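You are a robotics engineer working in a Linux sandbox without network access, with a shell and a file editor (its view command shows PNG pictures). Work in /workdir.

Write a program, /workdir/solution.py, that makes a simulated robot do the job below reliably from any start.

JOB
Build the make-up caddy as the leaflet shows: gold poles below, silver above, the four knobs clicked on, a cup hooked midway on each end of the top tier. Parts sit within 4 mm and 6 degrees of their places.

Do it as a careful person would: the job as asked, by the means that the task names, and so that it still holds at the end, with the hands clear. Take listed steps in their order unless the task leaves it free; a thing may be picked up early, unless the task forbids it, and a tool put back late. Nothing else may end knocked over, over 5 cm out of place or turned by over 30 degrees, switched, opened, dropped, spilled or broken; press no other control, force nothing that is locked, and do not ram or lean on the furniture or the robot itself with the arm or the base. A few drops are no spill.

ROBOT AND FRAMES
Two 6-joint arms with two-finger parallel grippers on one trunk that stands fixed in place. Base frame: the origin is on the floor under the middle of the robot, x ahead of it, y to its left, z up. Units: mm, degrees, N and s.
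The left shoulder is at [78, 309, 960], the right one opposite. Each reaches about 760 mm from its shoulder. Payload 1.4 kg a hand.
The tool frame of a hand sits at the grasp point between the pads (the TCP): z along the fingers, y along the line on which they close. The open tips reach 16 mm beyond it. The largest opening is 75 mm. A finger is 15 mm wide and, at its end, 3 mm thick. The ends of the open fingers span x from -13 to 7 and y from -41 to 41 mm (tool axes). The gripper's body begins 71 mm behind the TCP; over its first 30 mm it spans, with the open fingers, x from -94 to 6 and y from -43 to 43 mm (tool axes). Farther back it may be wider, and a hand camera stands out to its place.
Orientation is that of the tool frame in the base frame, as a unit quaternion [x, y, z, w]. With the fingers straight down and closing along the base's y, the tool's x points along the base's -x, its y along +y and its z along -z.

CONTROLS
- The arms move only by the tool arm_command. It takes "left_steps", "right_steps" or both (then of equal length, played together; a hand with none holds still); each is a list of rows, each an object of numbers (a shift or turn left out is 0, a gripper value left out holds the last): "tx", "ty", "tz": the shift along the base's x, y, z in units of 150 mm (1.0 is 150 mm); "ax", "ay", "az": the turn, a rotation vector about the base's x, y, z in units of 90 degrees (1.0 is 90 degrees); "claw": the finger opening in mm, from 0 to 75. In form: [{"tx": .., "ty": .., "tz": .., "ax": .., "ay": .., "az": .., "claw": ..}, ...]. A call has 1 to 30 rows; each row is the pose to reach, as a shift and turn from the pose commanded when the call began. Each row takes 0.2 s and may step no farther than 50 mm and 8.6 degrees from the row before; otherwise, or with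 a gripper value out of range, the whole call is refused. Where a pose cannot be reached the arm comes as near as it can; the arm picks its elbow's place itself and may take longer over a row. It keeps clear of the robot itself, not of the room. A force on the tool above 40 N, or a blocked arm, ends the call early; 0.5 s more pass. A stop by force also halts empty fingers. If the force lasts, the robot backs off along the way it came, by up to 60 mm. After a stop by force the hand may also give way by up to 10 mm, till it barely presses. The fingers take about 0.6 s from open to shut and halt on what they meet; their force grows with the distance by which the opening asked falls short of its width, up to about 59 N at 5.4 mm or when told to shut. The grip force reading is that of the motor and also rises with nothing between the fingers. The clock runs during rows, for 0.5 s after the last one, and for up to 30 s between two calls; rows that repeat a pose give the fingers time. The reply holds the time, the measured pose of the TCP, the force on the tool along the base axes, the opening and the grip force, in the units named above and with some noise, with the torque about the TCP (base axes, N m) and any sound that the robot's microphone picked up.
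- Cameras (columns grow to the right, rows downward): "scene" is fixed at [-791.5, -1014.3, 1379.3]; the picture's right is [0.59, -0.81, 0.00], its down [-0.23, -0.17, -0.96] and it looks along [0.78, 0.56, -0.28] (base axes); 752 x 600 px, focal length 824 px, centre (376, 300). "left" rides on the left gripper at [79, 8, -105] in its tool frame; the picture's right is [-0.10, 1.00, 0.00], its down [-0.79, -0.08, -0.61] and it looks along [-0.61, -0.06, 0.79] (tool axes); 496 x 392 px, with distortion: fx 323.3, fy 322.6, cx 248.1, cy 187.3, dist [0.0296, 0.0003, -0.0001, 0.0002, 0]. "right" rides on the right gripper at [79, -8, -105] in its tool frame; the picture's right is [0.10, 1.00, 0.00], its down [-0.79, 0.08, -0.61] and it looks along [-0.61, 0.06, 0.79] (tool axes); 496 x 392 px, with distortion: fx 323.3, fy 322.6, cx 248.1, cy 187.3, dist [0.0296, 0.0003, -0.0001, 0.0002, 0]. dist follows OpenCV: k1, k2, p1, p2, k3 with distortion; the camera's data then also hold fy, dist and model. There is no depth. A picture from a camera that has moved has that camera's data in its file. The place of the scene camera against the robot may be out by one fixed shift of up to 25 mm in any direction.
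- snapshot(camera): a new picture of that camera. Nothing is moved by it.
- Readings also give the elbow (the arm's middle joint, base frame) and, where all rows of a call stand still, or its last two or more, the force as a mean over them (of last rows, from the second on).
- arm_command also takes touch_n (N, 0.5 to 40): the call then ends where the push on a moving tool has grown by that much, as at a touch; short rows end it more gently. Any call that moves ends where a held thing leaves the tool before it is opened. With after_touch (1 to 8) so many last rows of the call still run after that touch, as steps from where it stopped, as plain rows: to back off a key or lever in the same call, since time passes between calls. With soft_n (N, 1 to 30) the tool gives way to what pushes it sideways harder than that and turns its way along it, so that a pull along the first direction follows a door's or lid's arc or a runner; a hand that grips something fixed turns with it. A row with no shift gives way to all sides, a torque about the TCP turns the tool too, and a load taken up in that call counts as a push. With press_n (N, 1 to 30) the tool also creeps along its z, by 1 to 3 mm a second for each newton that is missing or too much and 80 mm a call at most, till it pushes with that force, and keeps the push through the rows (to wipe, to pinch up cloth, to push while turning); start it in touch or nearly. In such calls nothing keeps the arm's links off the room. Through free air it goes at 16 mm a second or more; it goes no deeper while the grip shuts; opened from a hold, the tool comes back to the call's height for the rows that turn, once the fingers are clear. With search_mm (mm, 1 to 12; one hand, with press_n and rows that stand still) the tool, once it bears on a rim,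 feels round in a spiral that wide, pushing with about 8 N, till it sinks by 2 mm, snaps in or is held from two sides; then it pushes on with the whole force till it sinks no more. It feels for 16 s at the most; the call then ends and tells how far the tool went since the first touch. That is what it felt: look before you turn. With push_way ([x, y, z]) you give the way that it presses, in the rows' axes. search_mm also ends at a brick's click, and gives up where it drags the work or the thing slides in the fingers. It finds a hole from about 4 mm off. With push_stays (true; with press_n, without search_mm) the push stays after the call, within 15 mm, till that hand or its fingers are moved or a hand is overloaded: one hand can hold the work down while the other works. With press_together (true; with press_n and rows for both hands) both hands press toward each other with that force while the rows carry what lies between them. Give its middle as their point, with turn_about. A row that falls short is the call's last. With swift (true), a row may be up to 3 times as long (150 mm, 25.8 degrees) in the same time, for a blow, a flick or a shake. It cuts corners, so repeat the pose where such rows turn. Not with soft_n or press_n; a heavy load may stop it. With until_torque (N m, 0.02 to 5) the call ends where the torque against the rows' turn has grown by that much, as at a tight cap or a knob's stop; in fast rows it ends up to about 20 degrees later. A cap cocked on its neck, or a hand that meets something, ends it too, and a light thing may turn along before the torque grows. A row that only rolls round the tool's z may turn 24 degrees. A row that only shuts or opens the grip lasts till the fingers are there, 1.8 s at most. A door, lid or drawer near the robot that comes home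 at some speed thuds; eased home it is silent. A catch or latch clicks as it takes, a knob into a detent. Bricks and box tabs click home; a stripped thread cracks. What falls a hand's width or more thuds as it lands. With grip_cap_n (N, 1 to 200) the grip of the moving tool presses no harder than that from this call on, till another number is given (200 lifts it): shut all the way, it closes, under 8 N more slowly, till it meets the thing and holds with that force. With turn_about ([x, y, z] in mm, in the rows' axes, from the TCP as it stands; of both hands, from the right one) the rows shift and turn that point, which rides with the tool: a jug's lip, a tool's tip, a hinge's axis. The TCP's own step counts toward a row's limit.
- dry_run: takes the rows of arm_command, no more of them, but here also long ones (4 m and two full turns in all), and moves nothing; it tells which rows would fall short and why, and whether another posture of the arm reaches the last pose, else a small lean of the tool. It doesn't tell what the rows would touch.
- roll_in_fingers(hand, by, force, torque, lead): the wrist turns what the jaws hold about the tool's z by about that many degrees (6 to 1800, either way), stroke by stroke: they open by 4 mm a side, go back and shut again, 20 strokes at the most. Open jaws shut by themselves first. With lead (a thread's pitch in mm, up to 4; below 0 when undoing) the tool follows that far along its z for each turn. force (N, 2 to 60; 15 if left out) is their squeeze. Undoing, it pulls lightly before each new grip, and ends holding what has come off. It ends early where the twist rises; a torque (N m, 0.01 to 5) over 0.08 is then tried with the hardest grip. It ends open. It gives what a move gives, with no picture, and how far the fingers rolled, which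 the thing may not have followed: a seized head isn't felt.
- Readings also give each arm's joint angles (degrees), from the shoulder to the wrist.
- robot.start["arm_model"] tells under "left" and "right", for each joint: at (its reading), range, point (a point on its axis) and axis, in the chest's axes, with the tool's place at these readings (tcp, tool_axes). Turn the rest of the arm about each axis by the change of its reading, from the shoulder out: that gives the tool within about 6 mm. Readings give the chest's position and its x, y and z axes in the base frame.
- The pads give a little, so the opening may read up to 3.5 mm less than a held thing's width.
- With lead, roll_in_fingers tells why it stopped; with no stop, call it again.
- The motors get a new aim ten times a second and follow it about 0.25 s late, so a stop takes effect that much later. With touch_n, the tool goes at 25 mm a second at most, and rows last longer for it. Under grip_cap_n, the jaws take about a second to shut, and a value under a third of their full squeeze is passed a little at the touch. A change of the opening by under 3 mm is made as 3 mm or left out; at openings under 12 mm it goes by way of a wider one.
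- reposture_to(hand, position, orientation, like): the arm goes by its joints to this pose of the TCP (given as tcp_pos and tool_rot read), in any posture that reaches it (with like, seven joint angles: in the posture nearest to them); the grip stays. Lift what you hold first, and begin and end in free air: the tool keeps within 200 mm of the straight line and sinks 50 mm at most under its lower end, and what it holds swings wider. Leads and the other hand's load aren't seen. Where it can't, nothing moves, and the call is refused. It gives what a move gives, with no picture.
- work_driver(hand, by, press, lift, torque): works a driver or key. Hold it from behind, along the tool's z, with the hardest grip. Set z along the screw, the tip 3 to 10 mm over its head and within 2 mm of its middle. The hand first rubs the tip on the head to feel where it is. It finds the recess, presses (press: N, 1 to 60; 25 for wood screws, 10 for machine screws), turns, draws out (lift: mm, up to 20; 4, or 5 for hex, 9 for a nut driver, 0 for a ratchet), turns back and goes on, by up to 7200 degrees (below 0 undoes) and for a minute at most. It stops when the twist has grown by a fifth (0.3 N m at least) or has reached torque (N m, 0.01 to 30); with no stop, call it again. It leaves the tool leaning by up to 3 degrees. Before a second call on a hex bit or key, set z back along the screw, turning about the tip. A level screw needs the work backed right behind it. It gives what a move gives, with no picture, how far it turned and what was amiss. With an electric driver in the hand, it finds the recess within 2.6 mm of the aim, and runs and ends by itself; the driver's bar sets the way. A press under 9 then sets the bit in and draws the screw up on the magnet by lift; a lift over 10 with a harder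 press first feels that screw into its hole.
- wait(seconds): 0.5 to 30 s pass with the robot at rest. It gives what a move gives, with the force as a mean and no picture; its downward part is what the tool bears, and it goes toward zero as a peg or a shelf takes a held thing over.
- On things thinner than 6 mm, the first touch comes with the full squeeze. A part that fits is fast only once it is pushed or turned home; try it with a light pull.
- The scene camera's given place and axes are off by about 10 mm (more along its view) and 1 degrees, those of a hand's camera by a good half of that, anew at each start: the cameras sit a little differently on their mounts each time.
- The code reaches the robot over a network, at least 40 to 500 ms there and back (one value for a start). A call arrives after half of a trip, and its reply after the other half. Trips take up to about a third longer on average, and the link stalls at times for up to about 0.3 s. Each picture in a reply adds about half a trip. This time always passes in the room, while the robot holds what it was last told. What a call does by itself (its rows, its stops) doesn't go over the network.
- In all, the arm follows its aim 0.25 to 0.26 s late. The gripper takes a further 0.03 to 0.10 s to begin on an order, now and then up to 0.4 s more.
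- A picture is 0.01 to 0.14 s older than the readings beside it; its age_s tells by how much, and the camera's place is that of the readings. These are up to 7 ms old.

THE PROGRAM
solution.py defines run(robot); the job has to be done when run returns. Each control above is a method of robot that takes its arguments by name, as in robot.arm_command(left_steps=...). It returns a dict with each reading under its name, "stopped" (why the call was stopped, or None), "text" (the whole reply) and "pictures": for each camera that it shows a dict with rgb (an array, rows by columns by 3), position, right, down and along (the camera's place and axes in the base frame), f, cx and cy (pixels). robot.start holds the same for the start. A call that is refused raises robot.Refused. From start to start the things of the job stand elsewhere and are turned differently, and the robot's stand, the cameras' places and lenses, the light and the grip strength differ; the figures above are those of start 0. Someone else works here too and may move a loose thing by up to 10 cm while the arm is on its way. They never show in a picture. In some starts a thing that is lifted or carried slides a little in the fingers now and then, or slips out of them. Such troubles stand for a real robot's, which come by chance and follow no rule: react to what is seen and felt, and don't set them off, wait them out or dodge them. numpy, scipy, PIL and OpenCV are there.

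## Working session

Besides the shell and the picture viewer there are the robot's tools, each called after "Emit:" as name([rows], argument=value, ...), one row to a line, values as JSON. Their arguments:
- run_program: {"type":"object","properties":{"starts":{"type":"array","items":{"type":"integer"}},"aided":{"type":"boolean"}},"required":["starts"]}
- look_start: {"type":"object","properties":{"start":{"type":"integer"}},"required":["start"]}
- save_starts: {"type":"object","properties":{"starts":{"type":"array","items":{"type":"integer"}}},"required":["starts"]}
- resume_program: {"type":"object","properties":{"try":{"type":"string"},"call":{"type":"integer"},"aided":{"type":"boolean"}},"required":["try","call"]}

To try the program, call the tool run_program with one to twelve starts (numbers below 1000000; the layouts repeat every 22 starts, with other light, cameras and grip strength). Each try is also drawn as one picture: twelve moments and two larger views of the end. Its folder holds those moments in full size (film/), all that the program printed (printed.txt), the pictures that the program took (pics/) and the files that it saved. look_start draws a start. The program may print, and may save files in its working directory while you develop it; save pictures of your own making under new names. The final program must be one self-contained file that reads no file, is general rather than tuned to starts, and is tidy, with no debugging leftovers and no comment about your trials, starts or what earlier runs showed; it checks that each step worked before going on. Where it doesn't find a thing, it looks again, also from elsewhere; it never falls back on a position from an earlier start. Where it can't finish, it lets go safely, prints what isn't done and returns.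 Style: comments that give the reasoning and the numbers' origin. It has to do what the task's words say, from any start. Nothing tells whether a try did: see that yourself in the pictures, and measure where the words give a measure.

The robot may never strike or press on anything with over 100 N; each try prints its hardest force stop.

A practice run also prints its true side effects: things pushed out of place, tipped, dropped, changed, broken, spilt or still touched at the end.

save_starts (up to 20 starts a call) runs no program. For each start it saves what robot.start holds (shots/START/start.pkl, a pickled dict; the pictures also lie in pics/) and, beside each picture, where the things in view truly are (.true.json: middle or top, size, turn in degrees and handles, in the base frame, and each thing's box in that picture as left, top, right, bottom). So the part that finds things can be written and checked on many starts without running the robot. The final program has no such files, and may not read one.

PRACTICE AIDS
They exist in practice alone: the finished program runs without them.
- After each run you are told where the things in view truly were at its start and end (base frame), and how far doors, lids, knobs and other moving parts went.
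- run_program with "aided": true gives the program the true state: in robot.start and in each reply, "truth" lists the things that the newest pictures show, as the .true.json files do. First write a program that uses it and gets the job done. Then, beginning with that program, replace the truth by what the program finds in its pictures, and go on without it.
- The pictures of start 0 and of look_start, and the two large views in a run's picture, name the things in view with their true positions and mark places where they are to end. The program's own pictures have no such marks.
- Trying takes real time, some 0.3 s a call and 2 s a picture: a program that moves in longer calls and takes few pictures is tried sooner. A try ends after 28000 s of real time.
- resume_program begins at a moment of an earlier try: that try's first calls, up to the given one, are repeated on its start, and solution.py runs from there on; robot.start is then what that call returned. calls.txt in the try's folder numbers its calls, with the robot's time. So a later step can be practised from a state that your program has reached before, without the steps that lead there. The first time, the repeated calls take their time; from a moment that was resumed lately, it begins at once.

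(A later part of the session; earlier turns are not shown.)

```bash
cd /workdir; ls; wc -l dev/src/*.py dev/*.py; cat /tmp/f1.log | tail -80
```

```text
dev
pics
runs
shots
solution.py
start0
tmp
   175 dev/src/10_geometry.py
   171 dev/src/20_shapes.py
   104 dev/src/30_filter.py
   220 dev/src/40_vision.py
   166 dev/src/50_finding.py
    65 dev/src/60_arm.py
   266 dev/src/70_planning.py
   320 dev/src/80_bench.py
   464 dev/src/90_job.py
    77 dev/ba.py
     4 dev/build.py
  1967 dev/caddy.py
    10 dev/crop.py
    17 dev/dbg.py
     8 dev/ed.py
    60 dev/fake.py
    99 dev/lib0.py
    14 dev/mont.py
    50 dev/runner.py
    11 dev/t1.py
    14 dev/t10.py
    13 dev/t2.py
    16 dev/t3.py
    55 dev/t4.py
    43 dev/t5.py
    36 dev/t6.py
    21 dev/t7.py
    17 dev/t8.py
    20 dev/t9.py
   168 dev/vis0.py
  4671 total
# 0 [536. -38.] site [437.  -0.] filled 17 fail {} detours 6 worst direct (2.13 2.23 3.03) watch (-4.16 -1.98 -0.64) time 621 cpu 27
# 1 [453. -80.] site [425. -19.] filled 17 fail {} detours 2 worst direct (0.54 2.02 3.21) watch (-0.24 -0.21 -0.17) time 529 cpu 21
# 2 [405.  -4.] cup 2: no grasp brings the cup to its place
cup 2: no grasp brings the cup to its place
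cup 2: no grasp brings the cup to its place
cup 2: no grasp brings the cup to its place
cup 2: no grasp brings the cup to its place
cup 2: no grasp brings the cup to its place
site [305.  -2.] filled 16 fail {'cup 2': 6} detours 10 worst direct (0.72 1.05 1.59) watch (-4.70 -1.01 -0.47) time 542 cpu 30
# 3 [505.  57.] site [427.   3.] filled 17 fail {} detours 4 worst direct (0.75 1.25 1.27) watch (-0.22 -0.22 -0.19) time 567 cpu 20
# 4 [545. -59.] knob 3: no grasp brings the knob to its place
knob 3: no grasp brings the knob to its place
knob 3: no grasp brings the knob to its place
knob 3: no grasp brings the knob to its place
knob 3: no grasp brings the knob to its place
knob 3: no grasp brings the knob to its place
knob 4: no grasp brings the knob to its place
knob 4: no grasp brings the knob to its place
knob 4: no grasp brings the knob to its place
knob 4: no grasp brings the knob to its place
knob 4: no grasp brings the knob to its place
knob 4: no grasp brings the knob to its place
cup 1: no grasp brings the cup to its place
cup 1: no grasp brings the cup to its place
cup 1: no grasp brings the cup to its place
cup 1: no grasp brings the cup to its place
cup 1: no grasp brings the cup to its place
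cup 1: no grasp brings the cup to its place
cup 2: no grasp brings the cup to its place
cup 2: no grasp brings the cup to its place
cup 2: no grasp brings the cup to its place
cup 2: no grasp brings the cup to its place
cup 2: no grasp brings the cup to its place
cup 2: no grasp brings the cup to its place
site [443.  -8.] filled 13 fail {'knob 3': 6, 'knob 4': 6, 'cup 1': 6, 'cup 2': 6} detours 30 worst direct (1.25 1.61 2.14) watch (-0.69 -0.17 -0.16) time 488 cpu 29
# 5 [534.  18.] site [433.   0.] filled 17 fail {} detours 5 worst direct (1.26 1.28 3.49) watch (-2.08 -0.30 -0.30) time 612 cpu 39
```

```bash
cd /workdir; cat dev/src/10_geometry.py dev/src/20_shapes.py
```

```text
"""Builds the three-tier make-up caddy with two soft arms and their hand cameras.

The arms' readings are centimetres off at the fingertips, and the fits are tighter than a
millimetre. So everything is done by sight: outlines of known parts are matched to the edges in
the hand cameras' pictures, and one Kalman filter holds the parts' poses together with the errors
of the arms. While one hand fits a part, the other watches from the side.

Units are mm and degrees. A pose is a 4 x 4 matrix; most functions also take stacks of them.
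"""
import collections
import copy
import functools
import itertools
import math

import cv2
import numpy as np
from scipy.sparse.csgraph import dijkstra
from scipy.spatial import cKDTree
from scipy.spatial.transform import Rotation

X, Y, Z = 0, 1, 2


# ---------------------------------------------------------------------------------------- poses

def shift(x=0.0, y=0.0, z=0.0):
    x, y, z = np.broadcast_arrays(x, y, z)
    T = np.tile(np.eye(4), x.shape + (1, 1))
    T[..., X, 3], T[..., Y, 3], T[..., Z, 3] = x, y, z
    return T


def turn(axis, degrees):
    a, i, j = np.radians(degrees), (axis + 1) % 3, (axis + 2) % 3
    T = np.tile(np.eye(4), np.shape(a) + (1, 1))
    T[..., i, i] = T[..., j, j] = np.cos(a)
    T[..., j, i], T[..., i, j] = np.sin(a), -np.sin(a)
    return T


def pose(axes, place):
    """The pose with these (nearly) square axes as its columns."""
    u, _, v = np.linalg.svd(axes)
    T = shift(*place)
    T[:3, :3] = u @ v
    return T


def inverse(T):
    out = np.array(T)
    out[..., :3, :3] = np.swapaxes(T[..., :3, :3], -1, -2)
    out[..., :3, 3:] = -out[..., :3, :3] @ T[..., :3, 3:]
    return out


def apply(T, points):
    points = np.asarray(points, float)
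    place = T[..., None, :3, 3] if points.ndim > 1 else T[..., :3, 3]
    return points @ np.swapaxes(T[..., :3, :3], -1, -2) + place


def twist(v):
    """The pose for a shift v[:3] and a rotation vector v[3:]."""
    T = shift(*v[:3])
    T[:3, :3] = cv2.Rodrigues(np.radians(np.asarray(v[3:], float)))[0]
    return T


def untwist(T):
    return np.r_[T[:3, 3], Rotation.from_matrix(T[:3, :3]).as_rotvec(degrees=True)]


def step_between(A, B):
    """The shift and the turn about A's origin that lead from A to B, in the outer axes."""
    return np.r_[B[:3, 3] - A[:3, 3], untwist(B @ inverse(A))[3:]]


def stepped(A, step):
    T = twist(np.r_[0, 0, 0, step[3:]]) @ A
    T[:3, 3] = A[:3, 3] + step[:3]
    return T


def adjoint(T):
    """Carries a small twist from T's own frame to the outer one."""
    R, out = T[:3, :3], np.zeros((6, 6))
    out[:3, :3] = out[3:, 3:] = R
    out[:3, 3:] = np.radians(cross(T[:3, 3], R.T).T)
    return out


def cross(a, b):
    return a[..., [Y, Z, X]] * b[..., [Z, X, Y]] - a[..., [Z, X, Y]] * b[..., [Y, Z, X]]


def norm(v):
    return np.sqrt((v * v).sum(-1))


def unit(v):
    return v / (norm(v)[..., None] + 1e-9)


def grid(*ranges):
    """Every combination of the values, as one flat array for each range."""
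    return [a.ravel() for a in np.meshgrid(*ranges, indexing="ij")]


# ------------------------------------------------------------------------------ the arms' build

# Lengths and ranges from robot.start["arm_model"]. The joints are counted so that both arms obey
# the same formulas: yaw, shoulder, elbow, wrist pitch, wrist side, roll.
SIDES = {"left": 1, "right": -1}
UPPER_ARM, FOREARM, ELBOW_BEND, WRIST, HAND, TCP_OFFSET = 264.0, 252.24, 13.76, 74.0, 166.3, 44.0
JOINT_AXES = (Z, Y, Y, Y, X, Z)
JOINT_LOW = np.array([-148, -88, ELBOW_BEND + 12, -88, -88, -118])   # the elbow never quite straight
JOINT_HIGH = np.array([148, 118, 175, 88, 88, 118])
DOWN = turn(Y, 180)
FLANGE_TO_TOOL = shift(-TCP_OFFSET, 0, -HAND) @ DOWN


def shoulder(side):
    return np.array([60.0, 300.0 * side, 960.0])


def link_steps(side, q):
    """From each joint's frame to the next."""
    q = np.moveaxis(q, -1, 0)
    return [shift(*shoulder(side)) @ turn(Z, q[0]),
            shift(x=20) @ turn(Y, q[1]),
            shift(z=UPPER_ARM) @ turn(Y, q[2] - ELBOW_BEND),
            shift(z=FOREARM) @ turn(Y, q[3] + ELBOW_BEND - 180),
            shift(z=-WRIST) @ turn(X, q[4]),
            turn(Z, q[5])]


def link_frames(side, q):
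    """The six joints' frames, and the tool's as the last."""
    return list(itertools.accumulate(link_steps(side, q) + [FLANGE_TO_TOOL], np.matmul))


def forward(side, q):
    return link_frames(side, q)[-1]


def backward(side, T):
    """The joints for a tool pose, elbow up. Out of reach, the elbow comes out straight."""
    flange = T @ inverse(FLANGE_TO_TOOL)
    x, y, z = np.moveaxis(flange[..., :3, 3] - shoulder(side), -1, 0)
    yaw = np.degrees(np.arctan2(y, x))
    M = turn(Z, -yaw) @ flange
    pitch = np.arctan2(M[..., 0, 2], M[..., 2, 2])
    out, up = np.hypot(x, y) - 20 + WRIST * np.sin(pitch), z + WRIST * np.cos(pitch)
    cosine = (out ** 2 + up ** 2 - UPPER_ARM ** 2 - FOREARM ** 2) / (2 * UPPER_ARM * FOREARM)
    elbow = np.arccos(np.clip(cosine, -1, 1))
    lean = np.arctan2(out, up) - np.arctan2(FOREARM * np.sin(elbow), UPPER_ARM + FOREARM * np.cos(elbow))
    rest = np.degrees([lean, elbow, pitch - lean - elbow, np.arcsin(np.clip(-M[..., 1, 2], -1, 1)),
                       np.arctan2(M[..., 1, 0], M[..., 1, 1])])
    return np.stack([yaw, *rest], -1) + [0, 0, ELBOW_BEND, 180 - ELBOW_BEND, 0, 0]


def joint_margin(q):
    return np.minimum(q - JOINT_LOW, JOINT_HIGH - q).min(-1)


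def pointing(heading, tilt):
    """Fingers that close level, tilted from straight down toward the heading, camera behind."""
    return turn(Z, heading) @ turn(Y, -np.asarray(tilt)) @ DOWN


def camera_mount(side):
    """The hand camera in the tool frame, as the task gives it."""
    axes = [[-0.0974 * side, 0.9952, 0], [-0.787, -0.077 * side, -0.612], [-0.609, -0.0598 * side, 0.7907]]
    return pose(np.transpose(axes), [79.3, 7.9 * side, -104.6])
# --------------------------------------------------------------------------------------- shapes

OUTLINE, BORE, CREASE = 1, 2, 3     # how an edge shows: against the background, dark inside, anyhow


class Shape:
    """A mesh of lofts. A loft is a list of (ring of points, how that ring shows as an edge); it runs
    from the underside outward, up and inward, so that all faces look out."""

    def __init__(self, *lofts):
        points, faces, edges = [], [], []
        for loft in lofts:
            n, first_point, first_face = len(loft[0][0]), len(points), len(faces)
            for ring, _ in loft:
                points.extend(ring)
            for k, i in itertools.product(range(len(loft) - 1), range(n)):
                j, p, f = (i + 1) % n, first_point + k * n, first_face + k * n
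                faces.append([p + i, p + j, p + n + j, p + n + i])
                edges.append([p + j, p + n + j, f + i, f + j, 0])
                if k:
                    edges.append([p + i, p + j, f + i, f - n + i, loft[k][1]])
        self.points, self.faces, self.edges = np.array(points), np.array(faces), np.array(edges)
        corners = self.points[self.faces]
        self.normals = cross(corners[:, 2] - corners[:, 0], corners[:, 3] - corners[:, 1])
        self.face_middles = corners.mean(1)
        self.middle = (self.points.min(0) + self.points.max(0)) / 2
        self.radius = norm(self.points - self.middle).max()

    def facing(self, eye):
        return ((eye - self.face_middles) * self.normals).sum(1) > 0

    def skin(self, spacing):
        """Points all over the surface, about this far apart."""
        cloud = []
        for a, b, c, d in self.points[self.faces]:
            u, v = (np.linspace(0, 1, int(2 * length / spacing) + 2)
                    for length in (max(norm(b - a), norm(c - d)), max(norm(d - a), norm(c - b))))
            u, v = (w[:, None] for w in grid(u, v))
            cloud.append((a * (1 - u) + b * u) * (1 - v) + (d * (1 - u) + c * u) * v)
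        cloud = np.concatenate(cloud)
        return cloud[np.unique(np.round(cloud / spacing), axis=0, return_index=True)[1]]


def round_loft(profile, at=(0, 0), n=20):
    """From (radius, height[, edge]) rows. The polygon is widened to the circle's mean radius."""
    a, widen = np.arange(n) * 2 * np.pi / n, 2 / (1 + math.cos(math.pi / n))
    ring = np.c_[np.cos(a), np.sin(a), np.zeros(n)] * widen
    return [(ring * max(r, 0.001) + [*at, z], sum(edge)) for r, z, *edge in profile]


def square_loft(half_x, half_y, radius, profile, at=(0, 0)):
    """A rectangle with round corners, from (inset, height[, edge]) rows; it is capped at both ends."""
    a = np.pi / 2 * np.add(*grid(range(4), np.linspace(0, 1, 4)))
    signs = np.repeat([(1, 1), (-1, 1), (-1, -1), (1, -1)], 4, axis=0)
    rings = []
    for inset, z, *edge in profile:
        r = max(radius - inset, 0.01)
        xy = signs * [half_x - inset - r, half_y - inset - r] + r * np.c_[np.cos(a), np.sin(a)]
        rings.append((np.c_[xy + at, np.full(16, z)], sum(edge)))
    return capped(rings)


def capped(rings):
    first, last = ((r.mean(0) + 0.001 * (r - r.mean(0)), 0) for r in (rings[0][0], rings[-1][0]))
    return [first, *rings, last]


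def box(x, y, z):
    """The eight corners for three (from, to) pairs."""
    return np.array(list(itertools.product(x, y, z)), float)


# ---------------------------------------------------------------------------------------- parts

# All sizes were measured by fitting these shapes to close pictures of the kit.
TRAY_X, TRAY_Y, WALL = 100.0, 60.0, 2.0                 # half sizes of the base and the tiers
CORNERS = [(88.0, 48.0), (-88.0, 48.0), (-88.0, -48.0), (88.0, -48.0)]   # the poles' axes
BASE_RIM, SOCKET_TOP, SOCKET_FLOOR, TIER_RIM, BOSS_TOP = 42.0, 40.5, 21.0, 25.5, 12.5
POLE_RADIUS, PIN_RADIUS = 7.0, 3.8
GOLD_SHOULDER, GOLD_TIP, SILVER_SHOULDER, SILVER_TIP = 89.0, 118.0, 65.3, 87.0
BALL_RADIUS, BALL_HEIGHT, STEM_RADIUS = 10.5, 25.5, 7.7
CUP_X, CUP_Y, CUP_RIM, HOOK_X, HOOK_TOP, LIP_END = 17.0, 22.2, 42.0, 25.1, 44.5, 28.0
MAT_X, MAT_Y, MAT_THICKNESS, MAT_TOP = 160.0, 380.0, 9.0, 754.0
ROW_X, ROW_YS, PEG_YS = -115.0, (189.0, 241.0, 293.0, 345.0), (-75.0, -25.0, 25.0, 75.0)


def tray_shape(bottom, rim, boss):
    walls = square_loft(TRAY_X, TRAY_Y, 8, [(3, bottom), (0.9, bottom + 0.9), (0, bottom + 3), (0, rim),
                                            (WALL, rim), (WALL, bottom + 2)])
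    return Shape(walls, *(round_loft([(0, bottom + 2), *boss, (0, boss[-1][1])], at, 16) for at in CORNERS))


def pole_shape(shoulder_height, tip):
    return Shape(round_loft([(0, 0), (POLE_RADIUS, 0), (POLE_RADIUS, shoulder_height, CREASE),
                             (PIN_RADIUS, shoulder_height), (PIN_RADIUS, tip - 2.3), (1.4, tip), (0, tip)]))


def knob_shape():
    arc = np.linspace(-math.acos(STEM_RADIUS / BALL_RADIUS), np.pi / 2, 12)
    ball = [(BALL_RADIUS * math.cos(a), BALL_HEIGHT + BALL_RADIUS * math.sin(a)) for a in arc]
    return Shape(round_loft([(0, 12), (4.2, 12), (4.2, 0, BORE), (STEM_RADIUS, 0), *ball]))


def cup_shape():
    """The hook is on the +x side: a plate on the rim, and a lip that hangs from it."""
    return Shape(square_loft(CUP_X, CUP_Y, 5, [(1, 0), (0, 1), (0, CUP_RIM), (2.8, CUP_RIM), (2.8, 2)]),
                 square_loft(5.3, 18.4, 0.5, [(0, CUP_RIM), (0, HOOK_TOP)], (HOOK_X - 5.3, 0)),
                 square_loft(1.0, 18.4, 0.5, [(0, LIP_END), (0, CUP_RIM)], (HOOK_X - 1, 0)))


# A finger's cross sections in the tool frame: z, then x of its front and back, then y of its
# inner and outer face counted from the pad.
FINGER = np.array([(-62, 5, -75, 4, 24), (-45, 5, -63.7, 3.3, 22.7), (-9.4, 5.4, -30.5, 0.8, 7.6),
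                   (16, 6.5, -7.2, -0.2, 2.4)])


def finger_shape(side):
    rings = [np.array([[front, side * outer, z], [back, side * outer, z], [back, side * inner, z],
                       [front, side * inner, z]])[::side] for z, front, back, inner, outer in FINGER]
    return Shape(capped([(ring, 0) for ring in rings]))


class Kind:
    """What all parts of one sort share. `colour` weighs red, green and blue so that the part stands out."""

    def __init__(self, name, shape, colour=None):
        self.name, self.shape, self.colour = name, shape, colour
        self.skin = shape.skin(2.5 if shape.radius < 200 else 100)


PINK, GOLDEN, GREEN, DARK = (1.5, -2.0, 0.5), (0.9, 0.4, -1.3), (-1.6, 1.6, 0.0), (-0.4, -0.4, -0.4)
BASE = Kind("base", tray_shape(15.5, BASE_RIM, [(10, 17.5), (10, 41), (8, 41), (6.9, 39.2, BORE), (6.9, 21)]), PINK)
TIER = Kind("tier", tray_shape(0, TIER_RIM, [(8, 2), (8, BOSS_TOP), (3.9, BOSS_TOP, BORE), (3.9, 2.5)]))
GOLD = Kind("gold pole", pole_shape(GOLD_SHOULDER, GOLD_TIP), GOLDEN)
SILVER = Kind("silver pole", pole_shape(SILVER_SHOULDER, SILVER_TIP))
KNOB = Kind("knob", knob_shape(), PINK)
CUP = Kind("cup", cup_shape(), PINK)
MAT = Kind("mat", Shape(square_loft(MAT_X, MAT_Y, 0.1, [(0, -0.1), (0, 0)])), GREEN)
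HOLDER = Kind("holder", Shape(round_loft([(0, 0), (12.7, 0), (12.7, 18), (0, 18)])), GOLDEN)
PEG = Kind("peg", Shape(round_loft([(0, 0), (3.8, 0), (3.8, 8), (0, 8)])), GOLDEN)
FINGERS = {side: Kind("finger", finger_shape(side), DARK) for side in (1, -1)}
BALL = unit(np.random.default_rng(0).normal(size=(100, 3)))         # points all over a unit sphere
BASE.skin = np.concatenate([BASE.skin] + [8 * BALL + [x, y, 8] for x, y in CORNERS])    # its grey feet


def arm_blocks(side, width):
    """Convex blocks that cover an arm, as (index into link_frames, corners)."""
    blocks = [(6, box((-94, 8), (-55, 55), (-101, -59))), (6, box((-80, -8), (-36, 36), (-190, -101))),
              (6, box((62, 100), (8 * side - 19, 8 * side + 19), (-128, -90))),
              (6, box((-8, 75), (-15, 15), (-140, -112))),
              (3, box((-35, 75), (-35, 35), (-110, 30))), (2, box((-35, 75), (-35, 35), (-30, FOREARM))),
              (1, box((-35, 35), (-40, 40), (0, UPPER_ARM + 35))), (0, box((-50, 55), (-50, 50), (-110, 40)))]
    for s, k in itertools.product((1, -1), range(3)):
        blocks.append((6, FINGERS[s].shape.points[4 * k + 4:4 * k + 12] + [0, s * width / 2, 0]))
    return blocks


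@functools.cache
def arm_balls(side, width):
    """Balls that fill an arm, as rows of (index into link_frames, x, y, z, radius)."""
    balls = [(6, x, y, -82, 21) for x in (-73, -43, -14) for y in (-28, 0, 28)]
    balls += [(6, -44, 0, -125, 36), (6, -44, 0, -165, 36), (6, 81, 8 * side, -108, 23), (6, 50, 0, -122, 16),
              (6, 20, 0, -125, 16), (3, 0, 0, 0, 45), (3, 0, 0, -70, 42), (3, 45, 0, -70, 42)]
    balls += [(2, -45 * (1 - k / 4), 0, FOREARM * k / 5, 45) for k in range(5)]
    balls += [(1, 0, 0, UPPER_ARM * k / 4, 50) for k in (2, 3, 4)]
    for z in (14.5, 11, 6, 0, -8, -18, -30, -44, -56):
        front, back, inner, outer = (np.interp(z, FINGER[:, 0], FINGER[:, k]) for k in range(1, 5))
        r = max(1.5, (outer - inner) / 2)
        for x, s in zip(*grid(np.linspace(front - r, back + r, 4 if z > -20 else 5), (1, -1))):
            balls.append((6, x, s * (width / 2 + inner + r), z, r))
    return np.array(balls)
```

```bash
cd /workdir; cat dev/src/30_filter.py dev/src/40_vision.py
```

```text
# -------------------------------------------------------------------------- the Kalman filter

def spread(along, about):
    """A covariance from the standard deviations along and about x, y and z (one number for all three)."""
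    return np.diag(np.r_[np.broadcast_to(along, 3), np.broadcast_to(about, 3)] ** 2.0)


class Belief:
    """The joint covariance of all uncertain poses, each with six numbers in its own frame."""

    def __init__(self):
        self.guesses, self.P = [], np.zeros((0, 0))

    def saved(self):
        return [guess.T for guess in self.guesses], self.P.copy()

    def restore(self, saved):
        for guess, T in zip(self.guesses, saved[0]):
            guess.T = T
        self.P = saved[1].copy()

    def forget_from(self, count):
        del self.guesses[count:]
        self.P = self.P[:6 * count, :6 * count].copy()

    def follow(self, chain):
        """The pose at the end of a chain of poses and guesses, and how the state twists it."""
        T, J = np.eye(4), np.zeros((6, len(self.P)))
        for link in chain:
            if isinstance(link, Guess):
                T = T @ link.T
                J[:, link.slot] = adjoint(T)
            else:
                T = T @ link
        return T, J


class Guess:
    """An uncertain pose."""

    def __init__(self, belief, T, covariance):
        self.belief, self.slot = belief, slice(len(belief.P), len(belief.P) + 6)
        belief.guesses.append(self)
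        belief.P = np.pad(belief.P, (0, 6))
        self.reset(T, covariance)

    def reset(self, T, covariance):
        self.fade(0)
        self.T = T
        self.loosen(covariance)

    def fade(self, share):
        self.belief.P[self.slot] *= share
        self.belief.P[:, self.slot] *= share

    def loosen(self, covariance):
        self.belief.P[self.slot, self.slot] += covariance


def end_of(chain):
    T = np.eye(4)
    for link in chain:
        T = T @ (link.T if isinstance(link, Guess) else link)
    return T


class Thing:
    """A part, posed in the frame of what carries it: the mat, a hand or another part."""

    def __init__(self, belief, kind, parent, T, covariance):
        self.kind, self.parent, self.guess = kind, parent, Guess(belief, T, covariance)
        self.seated = False         # whether it is home in its parent, so that they move as one

    def chain(self):
        return (self.parent.chain() if self.parent else []) + [self.guess]

    @property
    def T(self):
        return end_of(self.chain())

    @property
    def middle(self):
        return apply(self.T, self.kind.shape.middle)

    def doubt(self, along, about, frame=None):
        """A covariance along and about a frame's axes; by default the base's axes through the middle."""
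        to_own = adjoint(inverse(self.T) @ (shift(*self.middle) if frame is None else frame))
        return to_own @ spread(along, about) @ to_own.T

    def loosen(self, *doubt):
        self.guess.loosen(self.doubt(*doubt))

    def put(self, parent, T, *doubt):
        """Starts anew at T, carried by this parent."""
        self.parent = parent
        self.guess.reset(inverse(parent.T) @ T, spread(0, 0))
        self.loosen(*doubt)

    def root(self):
        return self.parent.root() if self.seated else self

    def rides_on(self, other):
        return self is other or self.parent is other or (
            isinstance(self.parent, Thing) and self.parent.rides_on(other))
# ------------------------------------------------------------------------------------- pictures

class View:
    """A hand camera's picture, with the chain that poses the camera and what the arms hide in it."""

    def __init__(self, picture, balance, chain, blocks):
        self.chain, self.T = chain, end_of(chain)
        self.height, self.width = picture["rgb"].shape[:2]
        self.f, self.c = np.array([picture["f"], picture["fy"]]), np.array([picture["cx"], picture["cy"]])
        self.k1 = picture["dist"][0]
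        self.rgb = picture["rgb"] * balance
        self.chroma = chroma(self.rgb)
        self.free_depth = np.full((self.height, self.width), 1e4, np.float32)
        for corners in blocks:
            if norm(corners.mean(0) - self.T[:3, 3]) > 35:          # not this camera's own housing
                self.cover(apply(inverse(self.T), corners))
        # Their own edges must not be taken for a part's, so the arms hide 3 px more all round.
        self.free_depth = cv2.erode(self.free_depth, np.ones((7, 7), np.uint8))

    def cover(self, corners):
        a, b = np.array(list(itertools.combinations(corners, 2))).transpose(1, 0, 2)
        cloud = np.concatenate([a + t * (b - a) for t in np.linspace(0, 1, 9)])
        cloud = cloud[cloud[:, Z] > 8]
        if len(cloud) > 2:
            mask = np.zeros(self.free_depth.shape, np.uint8)
            cv2.fillConvexPoly(mask, cv2.convexHull(self.pixels(cloud).round().astype(np.int32)), 1)
            self.free_depth[mask > 0] = np.minimum(self.free_depth[mask > 0], cloud[:, Z].min())

    def pixels(self, seen):
        """Where points in the camera's frame show. Of the distortion only k1 amounts to anything."""
        xy = seen[..., :2] / np.maximum(seen[..., 2:], 1)
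        return self.c + self.f * xy * (1 + self.k1 * np.minimum((xy * xy).sum(-1, keepdims=True), 1.5))

    def rays(self, pixels):
        xy = (pixels - self.c) / self.f
        return np.c_[xy / (1 + self.k1 * (xy * xy).sum(-1, keepdims=True)), np.ones(len(xy))]

    def shows(self, pixels, depth):
        column, row = np.moveaxis(pixels.round().astype(int), -1, 0)
        inside = (column > 3) & (row > 3) & (column < self.width - 4) & (row < self.height - 4) & (depth > 20)
        return inside & (depth < self.free_depth[row * inside, column * inside])


def sample(image, pixels):
    pixels = pixels.astype(np.float32)
    return cv2.remap(image, pixels[..., 0], pixels[..., 1], cv2.INTER_LINEAR, borderMode=cv2.BORDER_REPLICATE)


def chroma(rgb):
    """Red and blue against green, as logarithms: shade does not change them."""
    soft = cv2.GaussianBlur(rgb, (0, 0), 1.0) + 8
    return np.log(soft[..., 0] / soft[..., 1]), np.log(soft[..., 2] / soft[..., 1])


def white_balance(pictures):
    """Gains that take out a camera's colour cast: the bright, nearly grey pixels are table and wall."""
    rgb = np.concatenate([picture["rgb"] for picture in pictures]).astype(np.float32)
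    (red, blue), light = chroma(rgb), rgb.mean(2)
    grey = (light > np.percentile(light, 60)) & (light < 250) & (abs(red) < 0.25) & (abs(blue) < 0.3)
    return np.exp(np.float32([-np.median(red[grey]), 0, -np.median(blue[grey]) - 0.05]))


# -------------------------------------------------------------- matching outlines to pictures

def front_triangles(shape, seen_pose):
    faces = shape.faces[shape.facing(inverse(seen_pose)[:3, 3])]
    return apply(seen_pose, shape.points)[np.r_[faces[:, [0, 1, 2]], faces[:, [0, 2, 3]]]]


def behind(triangles, points):
    """Which points lie over 1 mm behind one of the triangles; all in the camera's frame."""
    a, b, c = triangles.transpose(1, 0, 2)
    rays, inside = points.astype(np.float32), True
    for p, q in ((a, b), (b, c), (c, a)):
        inside = inside & (rays @ cross(p, q).T.astype(np.float32) < 0)
    i, j = np.nonzero(inside)
    normal = cross(b[j] - a[j], c[j] - a[j])
    share = (normal * a[j]).sum(1) / (normal * points[i]).sum(1)
    hidden = np.zeros(len(points), bool)
    hidden[i[(1 - share) * norm(points[i]) > 1]] = True
    return hidden


class Sighting:
    """The edge points that one thing should show in one view, and the edges found near them."""

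    def __init__(self, view, thing, seen_pose, own_triangles, other_triangles):
        self.view, self.thing, shape = view, thing, thing.kind.shape
        front = shape.facing(inverse(seen_pose)[:3, 3])
        start, end, face, other_face, shows_as = shape.edges.T
        rim = front[face] != front[other_face]
        corners = apply(seen_pose, shape.points)
        used = np.flatnonzero(rim | ((shows_as > 0) & front[face]))
        # One point every 3 px or so; the long outlines need fewer.
        a, b = corners[start[used]], corners[end[used]]
        depth = np.maximum((a[:, Z] + b[:, Z]) / 2, shape.radius)
        length = np.minimum(norm(view.pixels(a) - view.pixels(b)), norm(a - b) * view.f[0] / depth)
        marks = np.arange(1.5, length.sum(), np.clip(shape.radius / 25, 3, 6))
        k = np.searchsorted(np.cumsum(length), marks)
        points = a[k] + ((np.cumsum(length)[k] - marks) / length[k])[:, None] * (b - a)[k]
        pixels, edge = view.pixels(points), used[k]
        along = unit(view.pixels(points + 0.5 * unit(b - a)[k]) - pixels)
        across = np.c_[-along[:, 1], along[:, 0]]
        outward = across * np.where(front[face[edge]], 1, -1)[:, None]
        keep = view.shows(pixels, points[:, Z])
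        keep[keep] = ~behind(np.concatenate([own_triangles, *other_triangles]), points[keep])
        outline = keep & rim[edge]
        outline[outline] = ~behind(own_triangles, 3000 * view.rays((pixels + 2 * outward)[outline]))
        keep &= outline | (shows_as[edge] > 0)
        self.points = apply(inverse(seen_pose), points[keep])
        self.pixels, self.depth = pixels[keep], points[keep, Z]
        self.normals = np.where(outline[:, None], outward, across)[keep]
        self.shows_as = np.where(outline, OUTLINE, shows_as[edge])[keep]

    def search(self, reach):
        """Finds for each point the likeliest edge within `reach` px along its normal."""
        half = int(max(2, reach / 2.5))                 # the filter's half width, in half pixels
        offsets = np.arange(-2 * math.ceil(reach) - half - 2, 2 * math.ceil(reach) + half + 3) / 2
        line = self.pixels[:, None] + offsets[:, None] * self.normals[:, None]
        along = (self.normals[:, ::-1] * [-1.2, 1.2])[:, None]
        profile = sum(sample(self.view.rgb, line + k * along) for k in (-1, 0, 1)) / 3
        sums = np.cumsum(np.pad(profile, ((0, 0), (1, 0), (0, 0))), 1)
        before, after = sums[:, half:-half - 1] - sums[:, :-2 * half - 1], sums[:, 2 * half + 1:] - sums[:, half + 1:-half]
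        rise, offsets, line = (after - before) / half, offsets[half:-half], line[:, half:-half]
        brighter = rise.mean(2)
        strength = np.sqrt(brighter ** 2 + 2 * ((rise - brighter[..., None]) ** 2).sum(2))
        strength[self.shows_as == BORE] = brighter[self.shows_as == BORE]
        if self.thing.kind.colour:
            strength[self.shows_as == OUTLINE] = -rise[self.shows_as == OUTLINE] @ self.thing.kind.colour
        strength /= profile[:, half:-half].mean(2) + 25
        left, middle, right = strength[:, :-2], strength[:, 1:-1], strength[:, 2:]
        peak = (middle >= left) & (middle > right) & (middle > 0.018)       # above the grain
        peak &= self.view.shows(line[:, 1:-1], self.depth[:, None])
        merit = peak * np.minimum(middle, 0.15) * np.exp(-0.5 * (offsets[1:-1] / (0.6 * reach)) ** 2)
        best = np.arange(len(merit)), merit.argmax(1)
        curve = np.minimum(left[best] - 2 * middle[best] + right[best], -1e-9)
        offset = offsets[1:-1][best[1]] + np.clip(0.25 * (left[best] - right[best]) / curve, -0.5, 0.5)
        self.found = self.pixels + offset[:, None] * self.normals
        self.weights = peak[best] * np.minimum(middle[best] / 0.08, 1)
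        self.reach = reach

    def geometry(self, belief):
        """The points in the camera's frame, their pixels' slopes by a twist of the thing, and its slope."""
        (camera, J_camera), (T, J_thing) = belief.follow(self.view.chain), belief.follow(self.thing.chain())
        seen_pose = inverse(camera) @ T
        seen = apply(seen_pose, self.points)
        scaled = self.normals * self.view.f / seen[:, Z:]
        slope = np.c_[scaled, -(scaled * seen[:, :Z]).sum(1) / seen[:, Z]] @ seen_pose[:3, :3]
        slope = np.c_[slope, np.radians(cross(self.points, slope))]
        return seen, slope, adjoint(inverse(T)) @ (J_thing - J_camera)

    def doubt(self, belief):
        """By how many pixels the points may be off (one standard deviation)."""
        _, slope, J = self.geometry(belief)
        return np.sqrt(np.percentile(((slope @ (J @ belief.P @ J.T)) * slope).sum(1), 80) + 1e-9)

    def evidence(self, belief, tolerance):
        """The normal equations that this sighting adds. Points beyond the tolerance fade out."""
        seen, slope, J = self.geometry(belief)
        miss = ((self.view.pixels(seen) - self.found) * self.normals).sum(1)
        self.hits = (abs(miss) < 1.0) * np.minimum(2 * self.weights, 1)
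        weights = self.weights / (1 + (miss / tolerance) ** 2) ** 2 / tolerance ** 2
        # Neighbouring points share their errors, so no sighting counts as more than 40 of them.
        weights *= min(1, 40 / (self.weights.sum() + 1e-9))
        # Blur makes outlines swell or shrink by some 0.25 px; that is solved for and dropped.
        slope = np.c_[slope, self.shows_as == OUTLINE]
        H, g = slope.T @ (slope * weights[:, None]), slope.T @ (weights * miss)
        swell = H[:6, 6] / (H[6, 6] + 0.25 ** -2)
        return J.T @ (H[:6, :6] - np.outer(swell, H[6, :6])) @ J, J.T @ (g[:6] - swell * g[6])


def sightings(view, things, wanted):
    """The sightings of the wanted things; `things` maps all that may hide them to their poses."""
    view.T = end_of(view.chain)
    order, seen_poses = list(things), inverse(view.T) @ np.array(list(things.values()))
    middles = np.array([apply(T, thing.kind.shape.middle) for thing, T in zip(order, seen_poses)])
    sizes = np.arcsin(np.minimum(1, [thing.kind.shape.radius for thing in order] / norm(middles)))
    triangles = functools.cache(lambda k: front_triangles(order[k].kind.shape, seen_poses[k]))
    found = []
    for k in np.flatnonzero(np.arccos(unit(middles)[:, Z]) - sizes < 0.8):      # half the picture's diagonal
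        if order[k] in wanted:
            near = np.flatnonzero(np.arccos(unit(middles) @ unit(middles[k])) < sizes + sizes[k])
            others = [triangles(j) for j in near if j != k and order[j].kind is not MAT]
            found.append(Sighting(view, order[k], seen_poses[k], triangles(k), others))
    return [s for s in found if len(s.points) >= 6]


def fit(belief, views, things, wanted, widest=30):
    """An iterated Kalman update by the outlines of the wanted things. The search for edges begins as
    wide as the doubt asks and narrows to 2 px. Gives the last sightings."""
    before, size = [g.T for g in belief.guesses], len(belief.P)
    change, limit, doubts = np.zeros(size), widest / 0.7, {}
    while True:
        poses = {thing: thing.T for thing in things}
        seen = [s for view in views for s in sightings(view, poses, wanted)]
        for s in seen:
            if (s.view, s.thing) not in doubts:
                doubts[s.view, s.thing] = 2 + 2.5 * s.doubt(belief)
        if not seen:
            return seen
        last = limit == 2
        limit = max(2, min(limit * 0.7, max(doubts.values())))
        for s in seen:
            s.search(min(limit, doubts[s.view, s.thing]))
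        for narrowing in (1.0, 0.6, 0.4):
            H, g = map(sum, zip(*(s.evidence(belief, max(0.8, narrowing * s.reach)) for s in seen)))
            gain = np.eye(size) + belief.P @ H
            change = np.linalg.solve(gain, belief.P @ (H @ change - g))
            for guess, T in zip(belief.guesses, before):
                guess.T = T @ twist(change[guess.slot])
        if last:
            P = np.linalg.solve(gain, belief.P)
            belief.P = (P + P.T) / 2
            return seen


def agreement(seen, thing):
    """The share of a thing's edge points that lie on edges, and how many points there are."""
    hits = np.concatenate([[]] + [s.hits for s in seen if s.thing is thing])
    return hits.sum() / max(len(hits), 1), len(hits)
```

```bash
cd /workdir; cat dev/src/50_finding.py dev/src/60_arm.py
```

```text
# ------------------------------------------------------------------------------- finding parts

CELL = 2.0          # the overhead maps' mm per cell


def colour_mask(view, colour):
    """Where the picture has a kind's colour. The limits lie midway between the kit's colours."""
    red, blue = view.chroma
    if colour is PINK:
        return (red > 0.2) & (blue > -0.07)
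    if colour is GOLDEN:
        return (red > -0.15) & (blue < -0.5)
    return (red < -0.12) & (blue < -0.09)


def silhouette(view, thing):
    mask = np.zeros((view.height, view.width), np.uint8)
    seen = apply(inverse(view.T) @ thing.T, thing.kind.shape.points)
    if (seen[:, Z] > 20).sum() > 2:
        cv2.fillConvexPoly(mask, cv2.convexHull(view.pixels(seen[seen[:, Z] > 20]).round().astype(np.int32)), 1)
    return mask


def grown(mask, pixels):
    return cv2.dilate(mask, cv2.getStructuringElement(cv2.MORPH_ELLIPSE, (2 * pixels + 1,) * 2))


def overhead(views, kind, cells, known):
    """What the views show at these cells of a level plane, as a mean over the views. What really lies
    in the plane adds up; the rest smears out. For a coloured kind it is the share of views that show
    the colour. For the others it is the edges, as complex numbers that turn twice as fast as they do."""
    total, count = 0, 0
    for view in views:
        seen = apply(inverse(view.T), cells)
        pixels = view.pixels(seen)
        valid = view.shows(pixels, seen[..., Z])
        alike = [silhouette(view, thing) for thing in known if thing.kind.colour is kind.colour]
        if alike:
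            valid &= sample(grown(np.max(alike, 0), 3), pixels) == 0
        if kind.colour:
            value = sample(colour_mask(view, kind.colour).astype(np.float32), pixels)
        else:
            down, across = np.gradient(np.log(sample(view.rgb.mean(2), pixels) + 20))
            slope = down + 1j * across
            value = slope ** 2 / (abs(slope) ** 2 + 0.03 ** 2)
        total, count = total + value * valid, count + valid
    return total / (count + 0.5)


def template(kind, T):
    """What `overhead` gives for a part at pose T above the origin."""
    half = int((kind.shape.radius + 14) / CELL)
    inside = np.zeros((2 * half + 1,) * 2, np.uint8)
    cells = apply(T, kind.shape.points)[:, [Y, X]] / CELL + half
    cv2.fillConvexPoly(inside, cv2.convexHull((cells * 16).astype(np.int32)), 1, shift=4)
    if kind.colour:
        ring = cv2.dilate(inside, np.ones((11, 11))) - cv2.dilate(inside, np.ones((3, 3)))
        return inside / inside.sum() - ring / ring.sum()
    down, across = np.gradient(cv2.GaussianBlur(inside.astype(float), (0, 0), 1.2))
    edges = (down + 1j * across) ** 2
    return edges / abs(edges).sum()


def resting_poses(kind):
    """The ways a part can rest on a level top, with its middle above the origin."""
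    turns = [np.eye(4)]
    if kind in (GOLD, SILVER):
        turns.append(turn(Y, 90))
    if kind is KNOB:        # on its ball and the end of its stem
        turns.insert(0, turn(Y, 90 - math.degrees(math.asin((BALL_RADIUS - STEM_RADIUS) / BALL_HEIGHT))))
    if kind is CUP:
        turns += [turn(Y, -90), turn(X, 90), turn(X, -90), turn(Y, math.degrees(math.atan2(LIP_END, HOOK_X - CUP_X)))]
    poses = []
    for T in turns:
        x, y, _ = apply(T, kind.shape.middle)
        poses.append(shift(-x, -y, 0 if kind is BASE else -apply(T, kind.shape.points)[:, Z].min()) @ T)
    return poses


def correlate(image, kernel):
    parts = (np.real, np.imag) if np.iscomplexobj(image) else (np.real,)
    return sum(cv2.filter2D(part(image).astype(np.float32), -1, part(kernel).astype(np.float32),
                            borderType=cv2.BORDER_CONSTANT) for part in parts)


def rough_poses(views, kind, xs, ys, floor, known):
    """Yields the likeliest places of a part that rests on this floor within the two ranges, each
    as a list of poses to try."""
    xs, ys, rests = np.arange(*xs, CELL), np.arange(*ys, CELL), resting_poses(kind)
    yaws = np.arange(0, 180, 4 if kind in (BASE, TIER) else 10)
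    scores, best_yaws, maps = [], [], {}
    for rest in rests:
        heights = apply(rest, kind.shape.points)[:, Z]
        level = 8 * round((heights.max() if kind is TIER else (heights.min() + heights.max()) / 2) / 8)
        if level not in maps:
            cells = np.stack(np.meshgrid(xs, ys, [floor + level], indexing="ij"), -1)[:, :, 0]
            maps[level] = overhead(views, kind, cells, known) ** (3 if kind.colour else 1)
        by_yaw = np.array([correlate(maps[level], template(kind, turn(Z, yaw) @ rest)) for yaw in yaws])
        scores.append(by_yaw.max(0))
        best_yaws.append(yaws[by_yaw.argmax(0)])
    # The maps tell little of which way round a small part lies; the outlines decide that.
    spins = (0,) if kind in (BASE, TIER) else (0, 180) if kind in (GOLD, SILVER) else (0, 90, 180, 270)
    best, gap = np.max(scores, 0), int(0.8 * kind.shape.radius / CELL)
    while best.max() > 0.05:
        i, j = np.unravel_index(best.argmax(), best.shape)
        yield [shift(xs[i], ys[j], floor) @ turn(Z, yaw[i, j] + spin) @ rest
               for rest, score, yaw in zip(rests, scores, best_yaws) if score[i, j] > 0.6 * best[i, j]
               for spin in spins]
        best[max(i - gap, 0):i + gap + 1, max(j - gap, 0):j + gap + 1] = 0


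def colour_agreement(views, thing, others):
    """How well a thing's silhouette and the patch of its colour overlap, other things apart."""
    shared = total = 0
    for view in views:
        inside = silhouette(view, thing)
        counted = (grown(inside, 6) > 0) & (view.free_depth > norm(thing.middle - view.T[:3, 3]))
        if not counted.any():
            continue
        for other in others:
            if other.kind is not MAT and (other.kind.colour is PINK or other.kind in (GOLD, SILVER)) and (
                    norm(other.middle - thing.middle) < 130 + other.kind.shape.radius):
                counted &= grown(silhouette(view, other), 2) == 0
        coloured, inside = colour_mask(view, thing.kind.colour or GREEN)[counted], inside[counted] > 0
        if thing.kind.colour:
            shared, total = shared + (coloured & inside).sum(), total + (coloured | inside).sum()
        else:
            shared, total = shared + (~coloured & inside).sum(), total + inside.sum()
    return shared / max(total, 1) if thing.kind is not SILVER else 1      # silver mirrors the mat


def match(views, kind, T, known, covariance):
    """Fits a part from pose T on, with the cameras held fixed. Gives (merit from 0 to 1, pose)."""
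    belief, middle = Belief(), shift(*kind.shape.middle)
    pivot = Thing(belief, kind, None, shift(*(T @ middle)[:3, 3]), covariance)
    thing = Thing(belief, kind, pivot, inverse(pivot.T) @ T, spread(0, 0))
    share, count = agreement(fit(belief, views, known + [thing], [thing]), thing)
    if any(norm(thing.middle - other.middle) < min(0.6 * min(kind.shape.radius, other.kind.shape.radius), 20 + 50 * (
            kind in (BASE, TIER))) for other in known if other.kind.shape.radius < 1.5 * kind.shape.radius):
        return 0, thing.T
    return share * count / (count + 10) * colour_agreement(views, thing, known), thing.T


def best_match(views, kind, poses, known, covariance):
    """Tries all the poses on the four nearest views that show the place, and the best two on eight."""
    def distance(view):
        seen = apply(inverse(view.T) @ poses[0], kind.shape.middle)
        return norm(seen) + 1000 * (not view.shows(view.pixels(seen), seen[Z]))

    views = [copy.copy(view) for view in sorted(views, key=distance)[:8]]
    for view in views:
        view.chain = [view.T]
    for count in (4, 8):
        results = sorted((match(views[:count], kind, T, known, covariance) for T in poses), key=lambda r: -r[0])
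        poses = [T for _, T in results[:2]]
    return results[0]


def rough_mat(views):
    """The mat lies about square to the robot; this finds the place that covers the most green."""
    xs, ys = np.arange(100, 1000, 10.0), np.arange(-800, 800, 10.0)
    cells = np.stack(np.meshgrid(xs, ys, [MAT_TOP], indexing="ij"), -1)[:, :, 0]
    green = np.minimum(overhead(views, MAT, cells, []), 0.6).astype(np.float32)
    covered = cv2.boxFilter(green, -1, (int(MAT_Y / 5) + 1, int(MAT_X / 5) + 1), borderType=cv2.BORDER_CONSTANT)
    i, j = np.unravel_index(covered.argmax(), covered.shape)
    return shift(xs[i], ys[j], MAT_TOP) if covered.max() > 0.15 else None
# ----------------------------------------------------------------------------------------- arms

SLOP = spread(0.8, 0.15)        # what fixed joint errors leave unexplained from posture to posture
# Measured by pressing on a fixed thing: N m a radian for each joint, and the mm a newton by which
# the arm bends beyond what its motors read.
JOINT_STIFFNESS, FLEX = np.array([400, 400, 600, 13, 10.5, 10]), 0.35


class Arm:
    """One arm's readings, and the guesses that lead from them to where its tool really is."""

    def __init__(self, belief, name):
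        self.name, self.side = name, SIDES[name]
        sizes = (0.5, 1.0, 1.0, 2.5, 2.5, 2.5)          # the task: mostly 2 to 6 degrees in all
        self.errors = [Guess(belief, np.eye(4), spread(0, np.eye(3)[axis] * size))
                       for axis, size in zip(JOINT_AXES, sizes)]
        self.slop = Guess(belief, np.eye(4), SLOP)
        self.mount = Guess(belief, camera_mount(self.side), spread(6, 0.45))
        self.reading, self.q, self.width, self.force = None, None, 75.0, np.zeros(3)
        self.opening, self.way_up = 75.0, None          # while down at a part: how wide to open, where to rise to
        self.balance, self.lens = None, None            # its camera's colour gains, and a view of the open hand

    def read(self, T):
        """Takes a new reading of the tool. The slop changes wholly over some 150 mm or 30 degrees."""
        if self.reading is not None:
            step = step_between(self.reading, T)
            share = math.exp(-norm(step[:3]) / 300 - norm(step[3:]) / 60)
            self.slop.fade(share)
            self.slop.loosen((1 - share ** 2) * SLOP)
            self.slop.T = twist(share * untwist(self.slop.T))
        self.reading, self.q = T, backward(self.side, T)

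    def links(self, q):
        return [link for pair in zip(link_steps(self.side, q), self.errors) for link in pair] + [FLANGE_TO_TOOL]

    def chain(self):
        return self.links(self.q) + [self.slop]

    @property
    def T(self):
        return end_of(self.chain())

    @property
    def offsets(self):
        """True joint angles minus read ones."""
        return np.array([untwist(error.T)[3 + axis] for error, axis in zip(self.errors, JOINT_AXES)])

    def joints_for(self, T):
        """The read joint angles at which the real tool is at T."""
        return backward(self.side, T @ inverse(self.slop.T)) - self.offsets

    def reading_for(self, T):
        return forward(self.side, self.joints_for(T))

    def lead_for(self, newtons):
        """By what step the command must lead the tool for it to press straight down that much harder."""
        frames = link_frames(self.side, self.q)
        torques = [T[:3, axis] @ cross(frames[-1][:3, 3] - T[:3, 3], np.array([0, 0, -newtons / 1000]))
                   for T, axis in zip(frames, JOINT_AXES)]
        ahead = forward(self.side, self.q + np.degrees(torques / JOINT_STIFFNESS))
        return step_between(self.reading, shift(z=-FLEX * newtons) @ ahead)

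    def blocks(self):
        frames = link_frames(self.side, self.q + self.offsets)[:-1] + [self.T]
        return [apply(frames[link], corners) for link, corners in arm_blocks(self.side, self.width)]
```

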